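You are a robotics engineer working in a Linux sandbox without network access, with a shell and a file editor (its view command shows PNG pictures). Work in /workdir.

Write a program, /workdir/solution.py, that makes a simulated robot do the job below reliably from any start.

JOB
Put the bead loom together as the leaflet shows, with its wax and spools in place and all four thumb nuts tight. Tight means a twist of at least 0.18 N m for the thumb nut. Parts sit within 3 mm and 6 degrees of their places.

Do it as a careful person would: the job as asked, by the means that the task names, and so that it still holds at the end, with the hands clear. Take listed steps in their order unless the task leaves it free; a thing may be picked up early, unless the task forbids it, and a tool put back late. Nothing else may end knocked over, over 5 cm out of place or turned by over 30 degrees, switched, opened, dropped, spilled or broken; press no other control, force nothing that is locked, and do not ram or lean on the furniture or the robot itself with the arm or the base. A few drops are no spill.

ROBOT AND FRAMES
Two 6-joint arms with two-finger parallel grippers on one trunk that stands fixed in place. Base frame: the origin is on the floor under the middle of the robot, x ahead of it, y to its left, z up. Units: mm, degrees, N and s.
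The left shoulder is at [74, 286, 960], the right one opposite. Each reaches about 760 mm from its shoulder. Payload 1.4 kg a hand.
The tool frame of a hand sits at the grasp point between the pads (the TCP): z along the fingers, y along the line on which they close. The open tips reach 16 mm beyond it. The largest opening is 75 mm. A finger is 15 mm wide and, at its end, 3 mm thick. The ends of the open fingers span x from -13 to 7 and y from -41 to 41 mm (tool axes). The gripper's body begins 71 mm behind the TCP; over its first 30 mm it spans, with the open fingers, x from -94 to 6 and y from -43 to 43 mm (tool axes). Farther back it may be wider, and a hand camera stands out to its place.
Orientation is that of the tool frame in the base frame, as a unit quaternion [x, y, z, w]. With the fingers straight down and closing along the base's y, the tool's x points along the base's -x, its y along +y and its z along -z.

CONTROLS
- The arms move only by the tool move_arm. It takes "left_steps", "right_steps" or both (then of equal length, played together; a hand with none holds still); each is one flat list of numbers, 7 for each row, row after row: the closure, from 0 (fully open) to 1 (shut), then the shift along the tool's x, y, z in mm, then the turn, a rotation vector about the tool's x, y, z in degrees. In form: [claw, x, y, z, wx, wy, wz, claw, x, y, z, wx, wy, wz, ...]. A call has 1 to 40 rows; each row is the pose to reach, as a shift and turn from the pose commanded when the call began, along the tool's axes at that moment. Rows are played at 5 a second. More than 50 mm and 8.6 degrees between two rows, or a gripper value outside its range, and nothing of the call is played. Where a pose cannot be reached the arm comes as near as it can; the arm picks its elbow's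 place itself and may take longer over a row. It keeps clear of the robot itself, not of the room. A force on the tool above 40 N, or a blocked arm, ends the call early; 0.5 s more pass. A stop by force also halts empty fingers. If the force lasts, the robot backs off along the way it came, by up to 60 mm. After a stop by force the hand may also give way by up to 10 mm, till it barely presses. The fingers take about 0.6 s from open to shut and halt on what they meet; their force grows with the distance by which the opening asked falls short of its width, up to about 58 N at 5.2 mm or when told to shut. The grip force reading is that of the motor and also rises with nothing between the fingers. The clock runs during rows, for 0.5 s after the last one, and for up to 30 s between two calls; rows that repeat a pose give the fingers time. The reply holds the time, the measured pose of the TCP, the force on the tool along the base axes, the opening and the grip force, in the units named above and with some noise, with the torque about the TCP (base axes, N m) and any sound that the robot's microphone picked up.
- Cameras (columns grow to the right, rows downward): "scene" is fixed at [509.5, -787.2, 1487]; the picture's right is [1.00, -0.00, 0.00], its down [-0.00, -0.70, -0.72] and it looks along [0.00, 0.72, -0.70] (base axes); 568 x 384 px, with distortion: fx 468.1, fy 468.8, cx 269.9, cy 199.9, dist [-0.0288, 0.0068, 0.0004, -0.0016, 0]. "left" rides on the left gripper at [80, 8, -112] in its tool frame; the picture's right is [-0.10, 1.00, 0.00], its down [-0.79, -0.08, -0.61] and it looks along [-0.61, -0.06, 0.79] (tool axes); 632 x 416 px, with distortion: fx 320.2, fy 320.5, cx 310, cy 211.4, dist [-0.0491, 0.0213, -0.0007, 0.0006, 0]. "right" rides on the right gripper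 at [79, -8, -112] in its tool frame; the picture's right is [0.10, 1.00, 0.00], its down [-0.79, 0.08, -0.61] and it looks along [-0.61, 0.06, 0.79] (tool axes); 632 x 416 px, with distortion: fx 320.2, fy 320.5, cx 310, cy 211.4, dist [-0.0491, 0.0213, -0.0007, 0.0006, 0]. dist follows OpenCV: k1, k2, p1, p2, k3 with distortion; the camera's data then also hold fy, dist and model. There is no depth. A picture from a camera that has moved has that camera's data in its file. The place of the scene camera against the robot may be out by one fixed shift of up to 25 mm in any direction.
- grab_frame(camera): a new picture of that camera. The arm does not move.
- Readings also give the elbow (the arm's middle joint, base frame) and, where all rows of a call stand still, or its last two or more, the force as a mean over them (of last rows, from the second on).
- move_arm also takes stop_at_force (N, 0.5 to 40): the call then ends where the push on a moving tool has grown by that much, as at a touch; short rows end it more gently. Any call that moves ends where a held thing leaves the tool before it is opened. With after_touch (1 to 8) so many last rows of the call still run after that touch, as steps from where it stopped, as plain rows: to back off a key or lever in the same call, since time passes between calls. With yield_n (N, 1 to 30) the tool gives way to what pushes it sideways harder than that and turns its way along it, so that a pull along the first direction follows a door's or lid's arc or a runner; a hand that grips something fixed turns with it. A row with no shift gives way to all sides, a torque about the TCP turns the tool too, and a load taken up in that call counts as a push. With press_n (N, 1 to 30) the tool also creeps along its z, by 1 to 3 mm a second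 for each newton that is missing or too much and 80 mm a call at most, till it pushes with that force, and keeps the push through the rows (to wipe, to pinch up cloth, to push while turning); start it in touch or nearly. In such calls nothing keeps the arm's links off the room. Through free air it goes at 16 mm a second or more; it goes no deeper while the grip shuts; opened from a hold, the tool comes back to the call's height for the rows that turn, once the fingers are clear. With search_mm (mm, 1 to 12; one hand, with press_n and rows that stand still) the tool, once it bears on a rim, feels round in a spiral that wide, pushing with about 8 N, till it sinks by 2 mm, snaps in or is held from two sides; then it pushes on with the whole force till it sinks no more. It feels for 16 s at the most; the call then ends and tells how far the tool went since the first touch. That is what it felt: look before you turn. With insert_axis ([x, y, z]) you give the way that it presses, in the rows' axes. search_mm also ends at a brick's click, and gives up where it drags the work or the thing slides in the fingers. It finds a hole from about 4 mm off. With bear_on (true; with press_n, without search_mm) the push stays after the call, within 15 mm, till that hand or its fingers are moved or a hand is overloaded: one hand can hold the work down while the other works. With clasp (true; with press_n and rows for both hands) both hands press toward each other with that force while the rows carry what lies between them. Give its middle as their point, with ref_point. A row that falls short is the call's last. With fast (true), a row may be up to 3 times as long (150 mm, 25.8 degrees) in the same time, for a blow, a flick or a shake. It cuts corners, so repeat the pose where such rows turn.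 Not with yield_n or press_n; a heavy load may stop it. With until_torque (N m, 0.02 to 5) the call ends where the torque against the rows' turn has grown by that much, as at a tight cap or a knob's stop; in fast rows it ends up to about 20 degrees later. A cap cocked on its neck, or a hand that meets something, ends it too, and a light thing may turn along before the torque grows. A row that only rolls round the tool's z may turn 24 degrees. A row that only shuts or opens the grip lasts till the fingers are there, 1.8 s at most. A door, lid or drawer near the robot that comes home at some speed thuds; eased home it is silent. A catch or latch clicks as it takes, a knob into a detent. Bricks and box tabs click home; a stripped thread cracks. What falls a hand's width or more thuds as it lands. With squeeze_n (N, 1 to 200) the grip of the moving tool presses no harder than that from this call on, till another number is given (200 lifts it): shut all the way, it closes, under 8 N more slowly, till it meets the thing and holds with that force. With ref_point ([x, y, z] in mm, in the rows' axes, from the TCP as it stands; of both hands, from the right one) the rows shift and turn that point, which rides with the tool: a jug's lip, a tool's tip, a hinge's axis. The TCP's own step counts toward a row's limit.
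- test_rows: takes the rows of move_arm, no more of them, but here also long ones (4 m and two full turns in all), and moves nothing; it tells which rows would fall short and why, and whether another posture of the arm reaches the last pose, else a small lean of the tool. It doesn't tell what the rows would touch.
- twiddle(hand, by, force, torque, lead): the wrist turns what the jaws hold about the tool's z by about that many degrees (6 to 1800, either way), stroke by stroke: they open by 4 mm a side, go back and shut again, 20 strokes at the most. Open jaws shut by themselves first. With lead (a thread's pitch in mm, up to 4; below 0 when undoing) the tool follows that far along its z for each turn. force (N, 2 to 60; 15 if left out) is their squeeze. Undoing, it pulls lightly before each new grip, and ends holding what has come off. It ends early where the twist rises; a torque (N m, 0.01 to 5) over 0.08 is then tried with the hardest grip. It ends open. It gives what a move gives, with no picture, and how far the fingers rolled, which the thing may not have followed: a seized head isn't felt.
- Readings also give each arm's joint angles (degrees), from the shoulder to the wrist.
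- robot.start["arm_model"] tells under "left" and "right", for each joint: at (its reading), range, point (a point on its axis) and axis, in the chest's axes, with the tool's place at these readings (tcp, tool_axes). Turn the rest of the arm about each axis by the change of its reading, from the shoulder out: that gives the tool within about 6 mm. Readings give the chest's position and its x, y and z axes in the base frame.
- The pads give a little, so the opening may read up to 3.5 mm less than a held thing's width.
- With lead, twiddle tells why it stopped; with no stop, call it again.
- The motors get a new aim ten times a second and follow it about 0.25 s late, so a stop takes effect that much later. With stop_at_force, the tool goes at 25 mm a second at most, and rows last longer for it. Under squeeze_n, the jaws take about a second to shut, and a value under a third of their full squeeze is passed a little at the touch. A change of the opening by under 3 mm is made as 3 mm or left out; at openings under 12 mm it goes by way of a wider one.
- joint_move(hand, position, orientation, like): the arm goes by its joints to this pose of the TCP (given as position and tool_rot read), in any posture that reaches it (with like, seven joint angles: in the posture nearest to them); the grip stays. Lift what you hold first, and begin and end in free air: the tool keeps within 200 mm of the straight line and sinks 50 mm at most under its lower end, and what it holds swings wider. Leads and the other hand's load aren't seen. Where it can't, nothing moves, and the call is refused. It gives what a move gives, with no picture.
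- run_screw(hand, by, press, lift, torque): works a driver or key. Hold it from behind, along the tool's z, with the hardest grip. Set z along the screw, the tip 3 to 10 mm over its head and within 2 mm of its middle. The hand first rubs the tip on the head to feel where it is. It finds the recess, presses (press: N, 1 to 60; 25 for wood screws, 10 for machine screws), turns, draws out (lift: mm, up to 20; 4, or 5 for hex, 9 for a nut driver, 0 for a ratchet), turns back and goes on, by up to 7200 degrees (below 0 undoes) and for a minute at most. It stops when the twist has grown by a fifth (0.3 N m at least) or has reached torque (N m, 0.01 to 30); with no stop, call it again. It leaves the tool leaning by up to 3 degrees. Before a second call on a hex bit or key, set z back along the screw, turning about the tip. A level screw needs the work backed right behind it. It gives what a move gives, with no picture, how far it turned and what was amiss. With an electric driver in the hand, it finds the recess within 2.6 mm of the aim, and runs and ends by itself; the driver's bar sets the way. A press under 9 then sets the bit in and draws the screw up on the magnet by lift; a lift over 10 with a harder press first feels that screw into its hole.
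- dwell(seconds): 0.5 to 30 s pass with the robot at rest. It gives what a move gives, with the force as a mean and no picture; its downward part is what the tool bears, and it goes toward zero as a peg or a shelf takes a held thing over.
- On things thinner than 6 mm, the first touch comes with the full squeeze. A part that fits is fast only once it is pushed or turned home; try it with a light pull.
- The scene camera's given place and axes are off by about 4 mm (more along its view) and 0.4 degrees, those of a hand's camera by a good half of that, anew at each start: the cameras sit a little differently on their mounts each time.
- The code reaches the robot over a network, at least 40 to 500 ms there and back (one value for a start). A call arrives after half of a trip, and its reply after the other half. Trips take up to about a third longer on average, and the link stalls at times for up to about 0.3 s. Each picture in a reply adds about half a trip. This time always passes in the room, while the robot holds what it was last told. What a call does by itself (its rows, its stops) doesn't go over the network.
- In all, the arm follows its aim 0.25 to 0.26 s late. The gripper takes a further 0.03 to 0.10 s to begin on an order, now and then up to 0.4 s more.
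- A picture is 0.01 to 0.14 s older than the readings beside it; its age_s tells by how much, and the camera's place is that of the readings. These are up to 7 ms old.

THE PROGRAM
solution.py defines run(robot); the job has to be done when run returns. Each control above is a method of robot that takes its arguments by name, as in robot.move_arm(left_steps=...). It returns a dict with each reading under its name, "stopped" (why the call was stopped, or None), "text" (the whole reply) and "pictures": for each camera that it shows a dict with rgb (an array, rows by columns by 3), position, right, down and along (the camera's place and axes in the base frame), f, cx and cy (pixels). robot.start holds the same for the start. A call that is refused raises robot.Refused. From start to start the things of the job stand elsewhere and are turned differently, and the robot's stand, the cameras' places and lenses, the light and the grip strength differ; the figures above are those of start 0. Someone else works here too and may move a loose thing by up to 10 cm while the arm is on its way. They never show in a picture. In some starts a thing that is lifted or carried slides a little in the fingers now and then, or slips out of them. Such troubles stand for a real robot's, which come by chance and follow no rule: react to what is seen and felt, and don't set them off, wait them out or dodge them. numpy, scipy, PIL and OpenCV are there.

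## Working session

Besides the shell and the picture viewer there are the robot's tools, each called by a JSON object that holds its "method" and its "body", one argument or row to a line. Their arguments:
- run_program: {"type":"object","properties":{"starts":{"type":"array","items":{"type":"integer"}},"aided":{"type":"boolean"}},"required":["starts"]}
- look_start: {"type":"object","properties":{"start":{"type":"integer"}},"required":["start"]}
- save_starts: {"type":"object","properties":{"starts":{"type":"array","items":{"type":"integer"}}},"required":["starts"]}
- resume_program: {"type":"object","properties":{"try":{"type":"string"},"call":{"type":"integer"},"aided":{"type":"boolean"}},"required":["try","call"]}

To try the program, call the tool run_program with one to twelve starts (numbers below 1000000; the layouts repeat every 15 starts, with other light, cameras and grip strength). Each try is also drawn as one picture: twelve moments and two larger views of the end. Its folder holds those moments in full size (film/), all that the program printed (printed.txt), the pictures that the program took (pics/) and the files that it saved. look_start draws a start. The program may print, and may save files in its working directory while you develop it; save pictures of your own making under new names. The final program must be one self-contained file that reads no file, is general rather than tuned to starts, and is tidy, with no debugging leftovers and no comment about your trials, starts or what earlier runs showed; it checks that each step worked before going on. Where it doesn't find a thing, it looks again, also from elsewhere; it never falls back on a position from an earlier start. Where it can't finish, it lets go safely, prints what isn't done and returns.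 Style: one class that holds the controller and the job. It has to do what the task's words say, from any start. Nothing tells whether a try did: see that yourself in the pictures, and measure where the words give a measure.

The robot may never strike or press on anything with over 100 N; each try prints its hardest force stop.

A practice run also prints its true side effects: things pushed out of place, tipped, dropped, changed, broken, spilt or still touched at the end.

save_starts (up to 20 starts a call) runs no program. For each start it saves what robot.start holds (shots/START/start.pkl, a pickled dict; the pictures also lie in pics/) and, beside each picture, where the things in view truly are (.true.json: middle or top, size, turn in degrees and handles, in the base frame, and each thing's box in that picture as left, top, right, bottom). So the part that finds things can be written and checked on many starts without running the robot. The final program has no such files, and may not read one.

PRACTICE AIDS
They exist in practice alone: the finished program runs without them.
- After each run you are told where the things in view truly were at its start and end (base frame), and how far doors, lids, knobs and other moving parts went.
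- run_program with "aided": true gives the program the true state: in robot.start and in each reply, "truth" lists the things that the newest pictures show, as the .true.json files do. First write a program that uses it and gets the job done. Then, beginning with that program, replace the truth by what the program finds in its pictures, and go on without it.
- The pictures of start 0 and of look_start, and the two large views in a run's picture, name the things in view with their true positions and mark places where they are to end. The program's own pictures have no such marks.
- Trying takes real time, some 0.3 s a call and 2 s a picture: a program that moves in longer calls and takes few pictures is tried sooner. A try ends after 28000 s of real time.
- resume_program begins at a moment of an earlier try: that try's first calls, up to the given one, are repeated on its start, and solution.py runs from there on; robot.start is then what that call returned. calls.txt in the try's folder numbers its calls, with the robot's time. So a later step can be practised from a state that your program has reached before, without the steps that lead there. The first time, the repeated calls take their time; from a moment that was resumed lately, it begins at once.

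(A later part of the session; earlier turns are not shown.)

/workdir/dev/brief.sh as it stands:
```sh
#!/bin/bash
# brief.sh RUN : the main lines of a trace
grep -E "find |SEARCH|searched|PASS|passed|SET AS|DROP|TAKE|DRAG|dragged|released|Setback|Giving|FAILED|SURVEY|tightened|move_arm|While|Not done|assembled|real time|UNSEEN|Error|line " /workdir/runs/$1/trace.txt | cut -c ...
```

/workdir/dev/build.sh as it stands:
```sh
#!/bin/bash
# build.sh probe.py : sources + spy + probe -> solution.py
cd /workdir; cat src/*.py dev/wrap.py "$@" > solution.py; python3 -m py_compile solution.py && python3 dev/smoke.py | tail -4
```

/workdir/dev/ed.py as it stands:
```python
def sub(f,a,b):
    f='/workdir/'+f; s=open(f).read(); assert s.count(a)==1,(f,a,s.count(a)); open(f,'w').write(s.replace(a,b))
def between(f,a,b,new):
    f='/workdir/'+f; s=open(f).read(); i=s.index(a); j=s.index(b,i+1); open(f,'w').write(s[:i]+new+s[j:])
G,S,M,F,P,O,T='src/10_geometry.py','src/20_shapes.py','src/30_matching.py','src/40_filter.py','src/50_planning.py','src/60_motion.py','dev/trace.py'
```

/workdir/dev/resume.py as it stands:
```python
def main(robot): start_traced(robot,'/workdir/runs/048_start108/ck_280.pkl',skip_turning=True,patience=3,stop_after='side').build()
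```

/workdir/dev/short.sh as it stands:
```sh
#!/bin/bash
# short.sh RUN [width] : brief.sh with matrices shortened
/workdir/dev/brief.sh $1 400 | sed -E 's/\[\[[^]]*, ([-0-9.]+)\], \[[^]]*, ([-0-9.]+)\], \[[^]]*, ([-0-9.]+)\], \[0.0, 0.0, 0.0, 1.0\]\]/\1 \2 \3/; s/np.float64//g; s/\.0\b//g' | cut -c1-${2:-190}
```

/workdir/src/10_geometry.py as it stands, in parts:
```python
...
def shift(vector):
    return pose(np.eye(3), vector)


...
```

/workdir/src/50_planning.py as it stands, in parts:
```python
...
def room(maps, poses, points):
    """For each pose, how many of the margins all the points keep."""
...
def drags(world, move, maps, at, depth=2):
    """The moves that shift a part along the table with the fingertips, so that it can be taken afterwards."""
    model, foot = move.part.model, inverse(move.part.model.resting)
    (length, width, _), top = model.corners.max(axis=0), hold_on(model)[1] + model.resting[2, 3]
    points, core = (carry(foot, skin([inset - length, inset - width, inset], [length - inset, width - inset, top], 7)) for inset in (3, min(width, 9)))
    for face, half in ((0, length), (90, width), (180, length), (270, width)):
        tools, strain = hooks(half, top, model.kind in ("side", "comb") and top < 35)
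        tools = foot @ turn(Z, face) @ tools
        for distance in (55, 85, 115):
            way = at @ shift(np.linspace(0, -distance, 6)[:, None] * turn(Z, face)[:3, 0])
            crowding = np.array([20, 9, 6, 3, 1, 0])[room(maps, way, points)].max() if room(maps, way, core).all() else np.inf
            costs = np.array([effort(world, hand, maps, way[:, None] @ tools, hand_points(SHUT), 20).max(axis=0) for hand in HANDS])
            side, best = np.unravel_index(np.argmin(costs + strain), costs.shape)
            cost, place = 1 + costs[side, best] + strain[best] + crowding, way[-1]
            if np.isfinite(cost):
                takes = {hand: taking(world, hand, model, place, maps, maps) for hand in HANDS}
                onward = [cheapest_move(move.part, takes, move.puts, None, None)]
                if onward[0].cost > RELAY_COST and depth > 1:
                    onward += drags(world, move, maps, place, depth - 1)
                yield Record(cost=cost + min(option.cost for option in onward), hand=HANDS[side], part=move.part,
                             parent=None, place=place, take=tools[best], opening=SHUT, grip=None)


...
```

```bash
cd /workdir && dev/short.sh 051_start108 | grep -E "DRAG|dragged|TAKE|PASS|released|Setb" | cut -c1-170; cat src/40_filter.py
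```

```text
Setback: a side can't be reached.
Setback: a side can't be reached.
Setback: a side can't be reached.
Setback: a side can't be reached.


# --------------------------------------------------------------------------------------- filter

COUNTS = dict(bed=1, leaflet=1, rest=1, side=2, comb=2, roller=2, spool=2, wax=1, nut=4)
SLOTS = dict(left=slice(0, 36), right=slice(36, 72), scene=slice(72, 78))
# How a part may slide between the pads, in its own axes.
SLIDE = np.array([1.0, 0.15, 1.0, 0.3, 1.5, 0.3])
# How far a hand may stray from where it is believed to be.
STRAY = np.array([4.0, 4.0, 4.0, 1.0, 1.0, 1.0])
GROUND = np.array([[[x, y, TABLE] for y in range(-900, 901, 10)] for x in range(100, 1001, 10)])


def on_table(millimetres, degrees):
    """The spread of a part that stands level."""
    return np.array([millimetres, millimetres, 0.15, 0.05, 0.05, degrees])


def new_world(start):
    """All that is believed: the arms' and cameras' errors, then six numbers for each part's pose."""
    spread = np.r_[ARM_SPREAD, ARM_SPREAD, 15, 15, 15, 0.4, 0.4, 0.4, np.zeros(6 * sum(COUNTS.values()))]
    world = Record(arms={hand: read_arm(start, hand) for hand in HANDS}, parts=[], fitted=[], read={}, opening={}, tints={},
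                   mishaps=[], unmounted=list(HANDS), bare=np.zeros(GROUND.shape[:2], bool),
                   mean=np.r_[ARM_ERRORS, ARM_ERRORS, np.zeros(len(spread) - 2 * len(ARM_ERRORS))], cov=np.diag(spread ** 2))
    note_readings(world, start)
    world.first_read = dict(world.read)
    world.mounts = {hand: inverse(world.read[hand]) @ read_picture(start["pictures"][hand]).given for hand in HANDS}
    world.mounts["scene"] = read_picture(start["pictures"]["scene"]).given
    for kind, count in COUNTS.items():
        for _ in range(count):
            first = SLOTS["scene"].stop + 6 * len(world.parts)
            world.parts.append(Record(kind=kind, model=SHAPES[kind], slot=slice(first, first + 6), parent=None,
                                      base=np.eye(4), known=False, seen=False, fit=None, misses=0, dropped=False, turned=0.0))
    world.bed, world.leaflet, world.rest = world.parts[:3]
    for hand in HANDS:
        trust_home(world, hand)
    return world


def trust_home(world, hand):
    """Takes in that an arm's errors nearly cancel where its hand hangs close in front of its shoulder."""
    arm = world.arms[hand]
    home = pose(pointing(0)[:3, :3], [300.0, arm.base[1], 985.0])
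    absorb(world, lambda state: true_tool(arm, state[..., SLOTS[hand]], home),
           Record(pose=home, curvature=np.diag([1, 1, 1, 0, 0, 0]) / 3.0 ** 2, slope=np.zeros(6)))


def note_readings(world, reply):
    """Takes in the arms' readings; the farther an arm has moved, the less its remainder tells."""
    for hand in HANDS:
        read = pose(Rotation.from_quat(reply[hand + "_tool_rot"]).as_matrix(), reply[hand + "_position"])
        way = untwist(inverse(world.read.get(hand, read)) @ read)
        kept = np.exp(-np.linalg.norm(way[:3]) / 250 - np.linalg.norm(way[3:]) / 50)
        slot = np.arange(len(world.mean))[SLOTS[hand]][REMAINDER]
        world.mean[slot] *= kept
        world.cov[slot] *= kept
        world.cov[:, slot] *= kept
        world.cov[slot, slot] += (1 - kept ** 2) * ARM_SPREAD[REMAINDER] ** 2
        world.read[hand], world.opening[hand] = read, reply[hand + "_grip_width"]


def where(world, thing, state=None):
    """The true pose of a part or of a hand's tool, as believed or for given states."""
    state = world.mean if state is None else state
    if thing is None:
        return np.eye(4)
    if isinstance(thing, str):
        return true_tool(world.arms[thing], state[..., SLOTS[thing]], world.read[thing])
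    return where(world, thing.parent, state) @ thing.base @ twist(state[..., thing.slot])


def camera_pose(world, camera, state=None):
    errors = (world.mean if state is None else state)[..., SLOTS[camera]]
    if camera == "scene":
        return world.mounts[camera] @ twist(errors)
    return where(world, camera, state) @ world.mounts[camera] @ twist(errors[..., MOUNT])


def in_view(world, view, thing, place=np.eye(4)):
    """The pose of a thing, or of a place on it, in the camera's frame, as a function of the state."""
    return lambda state: inverse(camera_pose(world, view.camera, state)) @ where(world, thing, state) @ place


def linearised(function, state):
    """A pose that depends on the state, and how it changes in its own axes (6 x n)."""
    poses = function(state + 0.001 * np.eye(len(state) + 1, len(state), -1))
    return poses[0], untwist(inverse(poses[0]) @ poses[1:]).T / 0.001


def set_part(world, part, parent, base, spread):
    """Believes anew that a part has this pose in its parent's frame."""
    part.parent, part.base, part.known, part.misses = parent, base, True, 0
    world.mean[part.slot] = world.cov[part.slot] = world.cov[:, part.slot] = 0
    loosen(world, part, spread)


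def loosen(world, part, spread):
    world.cov[part.slot, part.slot] += np.diag(np.square(spread))


def lose(world, part, last=None):
    """Gives up the belief in where a part is; its last place is kept as a hint."""
    set_part(world, part, None, where(world, part) if last is None else last, np.zeros(6))
    part.known, part.seen, part.misses = False, False, 1


def let_fall(world, part):
    """Believes that a part lies somewhere below, any way up."""
    lose(world, part)
    count_as_dropped(world, part.kind)


def count_as_dropped(world, kind):
    """From now on any unknown part of this kind is looked for as a dropped one."""
    for part in world.parts:
        part.dropped |= part.kind == kind and kind in ENTRY and not part.known


def hand_over(world, part, parent):
    """From now on the part moves with another parent; what is known of its pose is kept."""
    base, rates = linearised(lambda state: inverse(where(world, parent, state)) @ where(world, part, state), world.mean)
    world.cov[part.slot] = rates @ world.cov
    world.cov[:, part.slot] = world.cov @ rates.T
    part.parent, part.base, world.mean[part.slot] = parent, base, 0


def fit_in(world, part, seat):
    """From now on the part sits on the bed; unless it is a nut that has yet to be turned, it counts as a piece of it."""
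    set_part(world, part, world.bed, seat, [0.6, 0.6, 0.4, 0.2, 0.2, 0.2])
    if part.kind != "nut" or part.turned:
        world.parts = [other for other in world.parts if other is not part]
        world.fitted.append(part)
        world.bed.model = joined(world.bed.model, part.model, seat)


def absorb(world, relative, fit, limit=np.inf, bias=np.zeros(6)):
    """Updates the belief by a match that may be off by the bias, unless it surprises by more than the limit; tells whether it did."""
    state = world.mean
    for _ in range(3):
        predicted, rates = linearised(relative, state)
        miss = untwist(inverse(fit.pose) @ predicted) + rates @ (world.mean - state)
        spread = rates @ world.cov @ rates.T + np.outer(bias, bias)
        softened = np.linalg.inv(np.eye(6) + fit.curvature @ spread)
        pull = softened @ (fit.slope - fit.curvature @ miss)
        state = world.mean + world.cov @ rates.T @ pull
    if pull @ spread @ pull > limit:
        return False
    world.mean = state
    world.cov = world.cov - world.cov @ rates.T @ softened @ fit.curvature @ rates @ world.cov
    world.cov = (world.cov + world.cov.T) / 2
    return True


def fit_fingers(world, view, hand):
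    """Finds how the camera sits on its mount from where it sees its own fingers."""
    def relative(state):
        return inverse(world.mounts[hand] @ twist(state[..., SLOTS[hand]][..., MOUNT]))

    placed, rates = linearised(relative, world.mean)
    fit = match(unmasked(view), finger_shape(world.opening[hand]), placed, rates @ world.cov @ rates.T, [])
    return bool(fit and fit.support > 0.45 and absorb(world, relative, fit))


def prepare(world, picture, camera):
    """A picture with its colours sorted, and the hands and their platform masked out."""
    view = read_picture(picture)
    view.camera = camera
    if camera in HANDS:
        world.read[camera] = view.given @ inverse(world.mounts[camera])
    back = inverse(camera_pose(world, camera))
    hulls = [carry(back @ where(world, hand), hull) for hand in HANDS for hull in hand_hulls(world.opening[hand])]
    view.blocked = cv2.dilate(silhouette(view, hulls + [carry(back, PLATFORM_TOP)]), np.ones((5, 5), np.uint8)) > 0
    if camera not in world.tints:
        world.tints[camera] = table_tint(view, inverse(back))
    sort_colours(view, world.tints[camera])
    return view


def map_table(world, view):
    """Notes where the view shows the bare table."""
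    camera, ground = camera_pose(world, view.camera), GROUND.reshape(-1, 3)
    pixels = project(view, carry(inverse(camera), ground))
    seen = np.flatnonzero(in_sight(view, pixels) & (unit(camera[:3, 3] - ground)[:, 2] > 0.45))
    columns, rows = np.round(pixels[seen]).astype(int).T
    world.bare.flat[seen] |= view.colours["table"][rows, columns] > 0.9


def match_part(world, view, part, leeway):
    """Matches a part where it is believed to be, give or take the leeway."""
    def box(model, at):
        pixels = project(view, carry(at, model.corners))
        return pixels.min(axis=0) - 15, pixels.max(axis=0) + 15

    placed, rates = linearised(in_view(world, view, part), world.mean)
    back, (low, high), others = inverse(camera_pose(world, view.camera)), box(part.model, placed), []
    for other in world.parts:
        if other.known and other is not part:
            at = back @ where(world, other)
            first, last = box(other.model, at)
            if (first < high).all() and (last > low).all():
                others.append((other.model, at, part.parent not in HANDS and other.parent not in HANDS))
    search = "edges" if part.parent is not None or part.dropped or (part is world.bed and world.fitted) else "colours"
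    return match(view, part.model, placed, rates @ world.cov @ rates.T + np.diag(np.square(leeway)), others, search)


def align_colours(world, view):
    """Where the camera's place among the parts is much in doubt, lays them all at once on the picture's colours."""
    parts = [part for part in world.parts if part.known and part.parent not in HANDS]
    if len(parts) < 2:
        return
    relative = in_view(world, view, parts[0])
    placed, rates = linearised(relative, world.mean)
    spread = rates @ world.cov @ rates.T
    if np.trace(spread[:3, :3]) < 12.0 ** 2:
        return
    layout = [(part.model, inverse(where(world, parts[0])) @ where(world, part)) for part in parts]
    placed = placed @ twist(coarse_search(placed, spread, lambda poses, _: sum(
        colour_fit(view, model, poses @ at).score for model, at in layout)))
    agreeing = [carry(at, model.inside) for model, at in layout if colour_fit(view, model, placed @ at).score > 0.4]
    if len(agreeing) > 1:
        points = np.vstack(agreeing)
        change = pixel_change(view, placed, points[in_sight(view, project(view, carry(placed, points)))]).reshape(-1, 6)
        absorb(world, relative, Record(pose=placed, curvature=change.T @ change / len(change) / 2.0 ** 2, slope=np.zeros(6)))


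def align_edges(world, view, parts):
    """Where the edges of the parts in a hand's view fit badly, tries whether all fit after one shift of the hand."""
    back, fixed = inverse(camera_pose(world, view.camera)), [part for part in parts if part.parent not in HANDS]
    solids = [(part.model, back @ where(world, part)) for part in parts]
    edges = [(visible_edges(view, model, at, solids, 7.0), at) for part, (model, at) in zip(parts, solids) if part.parent not in HANDS]
    if sum(len(found[0]) for found, _ in edges) < 60:
        return
    placed = back @ where(world, view.camera)
    points = np.vstack([carry(inverse(placed) @ at, found[0]) for found, at in edges])
    normals = np.vstack([found[2] for found, _ in edges])
    before = edge_fit(view, placed, points, normals, 2)
    if before > 0.52:
        return
    relative = in_view(world, view, fixed[0], inverse(where(world, fixed[0])) @ where(world, view.camera))
    rates = linearised(relative, world.mean)[1]
    change = edge_search(view, placed, points, normals, rates @ world.cov @ rates.T + np.diag(np.square(STRAY)))
    placed = placed @ twist(change)
    TRACE("align", before, edge_fit(view, placed, points, normals, 2), change, len(points))
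    if edge_fit(view, placed, points, normals, 2) > max(before + 0.08, 0.42):
        slopes = np.einsum("na,nai->ni", normals, pixel_change(view, placed, points))
        fit = Record(pose=placed, curvature=slopes.T @ slopes / len(slopes), slope=np.zeros(6))
        if not absorb(world, relative, fit, limit=9):
            slot = np.arange(len(world.mean))[SLOTS[view.camera]][REMAINDER]
            world.cov[slot, slot] += np.square(STRAY)
            absorb(world, relative, fit)


def follow_load(world, view, part):
    """Measures how a part sits in the hand: as before, unless it fits clearly better after a slide."""
    trials = [(doubt, match_part(world, view, part, doubt * SLIDE)) for doubt in (0.3, 2.0, 5.0)]
    trials = [(doubt, fit) for doubt, fit in trials if fit]
    if trials:
        usual = trials[0][1].count
        doubt, part.fit = trials[np.argmax([fit.support * min(fit.count / usual, 1) ** 0.5 - 0.012 * doubt for doubt, fit in trials])]
        part.seen = part.fit.support > 0.33 and colour_fit(view, part.model, part.fit.pose).bare < 0.3
        if part.seen:
            loosen(world, part, doubt * SLIDE)
            depth = np.r_[unit(inverse(part.fit.pose)[:3, 3]), 0, 0, 0]
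            absorb(world, in_view(world, view, part), part.fit, bias=depth * (4 if part.model.round else 1))
        TRACE("load", [(t[0], round(t[1].support, 2), t[1].count) for t in trials], doubt)


def follow_parts(world, view):
    """Matches all known parts that the view should show, the largest first."""
    def area(part):
        hulls = [carry(inverse(camera_pose(world, view.camera)) @ where(world, part), hull) for hull in part.model.hulls]
        return np.count_nonzero(silhouette(view, hulls) & ~view.blocked) if part.known else 0

    align_colours(world, view)
    by_size = sorted(((area(part), part) for part in world.parts), key=lambda item: -item[0])
    if view.camera in HANDS:
        align_edges(world, view, [part for size, part in by_size if size >= 60 and part is not world.leaflet])
    for size, part in by_size:
        part.seen, part.fit = False, None
        if part.parent == view.camera:
            follow_load(world, view, part)
        if size < 60 or part.parent == view.camera or part is world.leaflet:
            part.seen |= part.known and part is world.leaflet
            continue
        leeway = STRAY if part.parent in HANDS else on_table(0.8, 0.5)
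        relative, part.fit = in_view(world, view, part), match_part(world, view, part, leeway)
        if not part.fit:
            continue
        colours = colour_fit(view, part.model, part.fit.pose)
        if part.fit.support > 0.3 and colours.bare < 0.3:
            if not absorb(world, relative, part.fit, limit=16):
                loosen(world, part, 2 * leeway)
                absorb(world, relative, part.fit)
            part.seen, part.misses = True, 0
        elif colours.seen > 0.5 and (colours.bare > 0.3 or part.fit.support < 0.2):
            part.misses += 1


def candidates(world, view, model, taken):
    """Where the view shows such a part on the table, outside the taken pixels."""
    kind, found = model.kind, []
    for place in likely_places(view, camera_pose(world, view.camera), model, taken):
        if kind in ("bed", "rest") and abs(wrap(heading(place) - heading(where(world, getattr(world, kind))))) > 90:
            place = place @ turn(Z, 180.0)
        placed, rates = linearised(in_view(world, view, None, place), world.mean)
        spread = rates @ world.cov @ rates.T + np.diag(on_table(3 + model.body[0] / 12, 5.0) ** 2)
        back = inverse(camera_pose(world, view.camera))
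        others = [(part.model, back @ where(world, part), False) for part in world.parts if part.seen]
        fit = match(view, model, placed, spread, others, "colours")
        if fit:
            colours = colour_fit(view, model, fit.pose)
            whole = colours.seen > (0.55 if kind in ("bed", "leaflet") else 0.85)
            TRACE(view, kind, place, fit, colours)
            apart = kind == "leaflet" or (colours.other > 0.7 and colours.table > 0.35 and colours.bare < 0.15)
            if whole and apart and fit.support > 0.5 and colours.own > 0.5:
                found.append(Record(model=model, place=place, fit=fit, quality=fit.support + colours.score))
    return found


def discover(world, view, kinds):
    """Looks for parts that aren't known yet, or aren't where they were believed to be."""
    def taken():
        back = inverse(camera_pose(world, view.camera))
        hulls = [carry(back @ where(world, part), hull) for part in world.parts if part.seen for hull in part.model.hulls]
        return cv2.dilate(silhouette(view, hulls), np.ones((3, 3), np.uint8)) > 0

    def owner(find):
        free = [p for p in world.parts if p.kind == find.model.kind and not (p.seen or p.dropped or p.parent in HANDS)]
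        away = {id(p): np.linalg.norm(where(world, p)[:2, 3] - find.place[:2, 3]) for p in free if p.known}
        close = [p for p in free if p.known and away[id(p)] < 20 + p.model.body[1]]
        missed = [p for p in free if p.known and p.misses and away[id(p)] < 150]
        return min(close or missed or [p for p in free if not p.known], key=lambda p: away.get(id(p), -p.dropped), default=None)

    for group in (["bed"], ["leaflet"], ["rest"], ["side"], ["comb", "roller"], ["spool", "wax", "nut"]):
        if not any(p.kind in group and p.kind in kinds and not (p.seen or p.dropped) for p in world.parts):
            continue
        models = [world.bed.model if kind == "bed" else SHAPES[kind] for kind in group if kind in kinds or kind != "roller"]
        finds = [find for model in models for find in candidates(world, view, model, taken())]
        for find in sorted(finds, key=lambda find: -find.quality):
            covered = silhouette(view, [carry(find.fit.pose, hull) for hull in find.model.hulls]) > 0
            part = owner(find)
            if part is None or taken()[covered].mean() > 0.4:
                continue
            set_part(world, part, None, find.place, on_table(40.0, 0.1 if part.model.round else 15.0))
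            absorb(world, in_view(world, view, part), find.fit)
            part.seen, part.fit = True, find.fit


def check_rest(world, view, roller):
    """Looks whether a lost roller lies on the rest."""
    last = where(world, roller)
    for slot in vacant(world, "roller", world.rest, REST_SLOTS):
        set_part(world, roller, world.rest, slot, [3.0, 1.0, 0.7, 0.3, 0.5, 0.5])
        fit = match_part(world, view, roller, np.zeros(6))
        colours = fit and colour_fit(view, roller.model, fit.pose)
        if fit and fit.count > 40 and fit.support > 0.42 and colours.own > 0.5 and colours.seen > 0.6:
            return absorb(world, in_view(world, view, roller), fit)
    lose(world, roller, last)


def TRACE(*a):
    pass
```

```bash
cd /workdir/dev && python3 - <<'E'
from ed import *
sub(P,'''    for face, half in ((0, length), (90, width), (180, length), (270, width)):
''','''    core = core[room(maps, at @ shift(core), np.zeros((1, 3))) > 0]
    for face, half in ((0, length), (90, width), (180, length), (270, width)):
''')
E
cd ..; dev/build.sh dev/trace.py dev/resume.py
```

```text
real time 0 cpu 1
smoke ok
```

{"method": "resume_program", "body": {
  "try": "048_start108",
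  "call": 280,
  "aided": true
}}

```text
start 108: the program ran to its end; ended at 698 s after 31 calls; force stops 0; side effects: none; picture: runs/052_start108/film.png
truly, at the start (base frame, mm): loom bed middle [462.0, 23.0, 784.0], turned 132.0 degrees; thread wax middle [494.0, -273.0, 750.0], turned -11.0 degrees; warp spool middle [313.0, -128.0, 760.0], turned 122.0 degrees; loom side middle [444.0, 217.0, 763.0], turned 144.0 degrees; warp roller middle [207.0, 233.0, 763.0], turned -57.0 degrees; comb bar middle [593.0, -210.0, 749.0], turned -35.0 degrees; warp spool middle [720.0, -208.0, 760.0], turned 71.0 degrees; loom side middle [660.0, -16.0, 763.0], turned -44.0 degrees; warp roller middle [240.0, 183.0, 763.0], turned -57.0 degrees; comb bar middle [650.0, -416.0, 749.0], turned -120.0 degrees; thumb nut middle [293.0, 16.0, 748.0], turned 124.0 degrees; thumb nut middle [287.0, -76.0, 748.0], turned 44.0 degrees; thumb nut middle [337.0, -21.0, 748.0], turned 59.0 degrees; thumb nut middle [373.0, -59.0, 748.0], turned 96.0 degrees; roller rest middle [223.0, 209.0, 753.0], turned -57.0 degrees
truly, at the end (base frame, mm): loom bed middle [462.0, 23.0, 784.0], turned 132.0 degrees; thread wax middle [462.0, 23.0, 768.0], turned -76.0 degrees; warp spool middle [430.0, 60.0, 778.0], turned -5.0 degrees; loom side middle [468.0, 147.0, 759.0], turned 133.0 degrees; warp roller middle [207.0, 233.0, 763.0], turned -57.0 degrees; comb bar middle [594.0, -211.0, 749.0], turned -34.0 degrees; warp spool middle [494.0, -13.0, 778.0], turned 68.0 degrees; loom side middle [662.0, -15.0, 763.0], turned -48.0 degrees; warp roller middle [240.0, 183.0, 763.0], turned -57.0 degrees; comb bar middle [650.0, -416.0, 749.0], turned -120.0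 degrees; thumb nut middle [293.0, 16.0, 748.0], turned 124.0 degrees; thumb nut middle [287.0, -76.0, 748.0], turned 44.0 degrees; thumb nut middle [337.0, -21.0, 748.0], turned 59.0 degrees; thumb nut middle [372.0, -60.0, 748.0], turned 95.0 degrees; sealed bead pot middle [354.0, 651.0, 779.0], turned -45.0 degrees; sealed bead pot middle [424.0, 594.0, 779.0], turned -45.0 degrees
Setback: a side can't be reached.
Setback: a side can't be reached.
Setback: a side can't be reached.
Setback: a side can't be reached.
Giving up: a side can't be reached.
Not done: 2 x side not in place; 2 x roller not in place; 2 x comb not in place; 4 x nut not in place; 4 x nut not tight.
real time 206 cpu 118
```

```bash
cd /workdir && dev/short.sh 052_start108 | grep -E "DRAG|dragged|TAKE|PASS|released|Setb" | cut -c1-170
```

```text
[284 548s] DRAG left cost 51.8 lean 0 at [480. 136. 740.] -> [405. 224.] joints [17. 56. 70. 53. 90. 57.] true ([480, 132, 760], 130, 117)
[298 594s]   dragged to [468. 152. 740.] 133 ([468, 147, 759], 133, 121)
Setback: a side can't be reached.
Setback: a side can't be reached.
Setback: a side can't be reached.
Setback: a side can't be reached.
```

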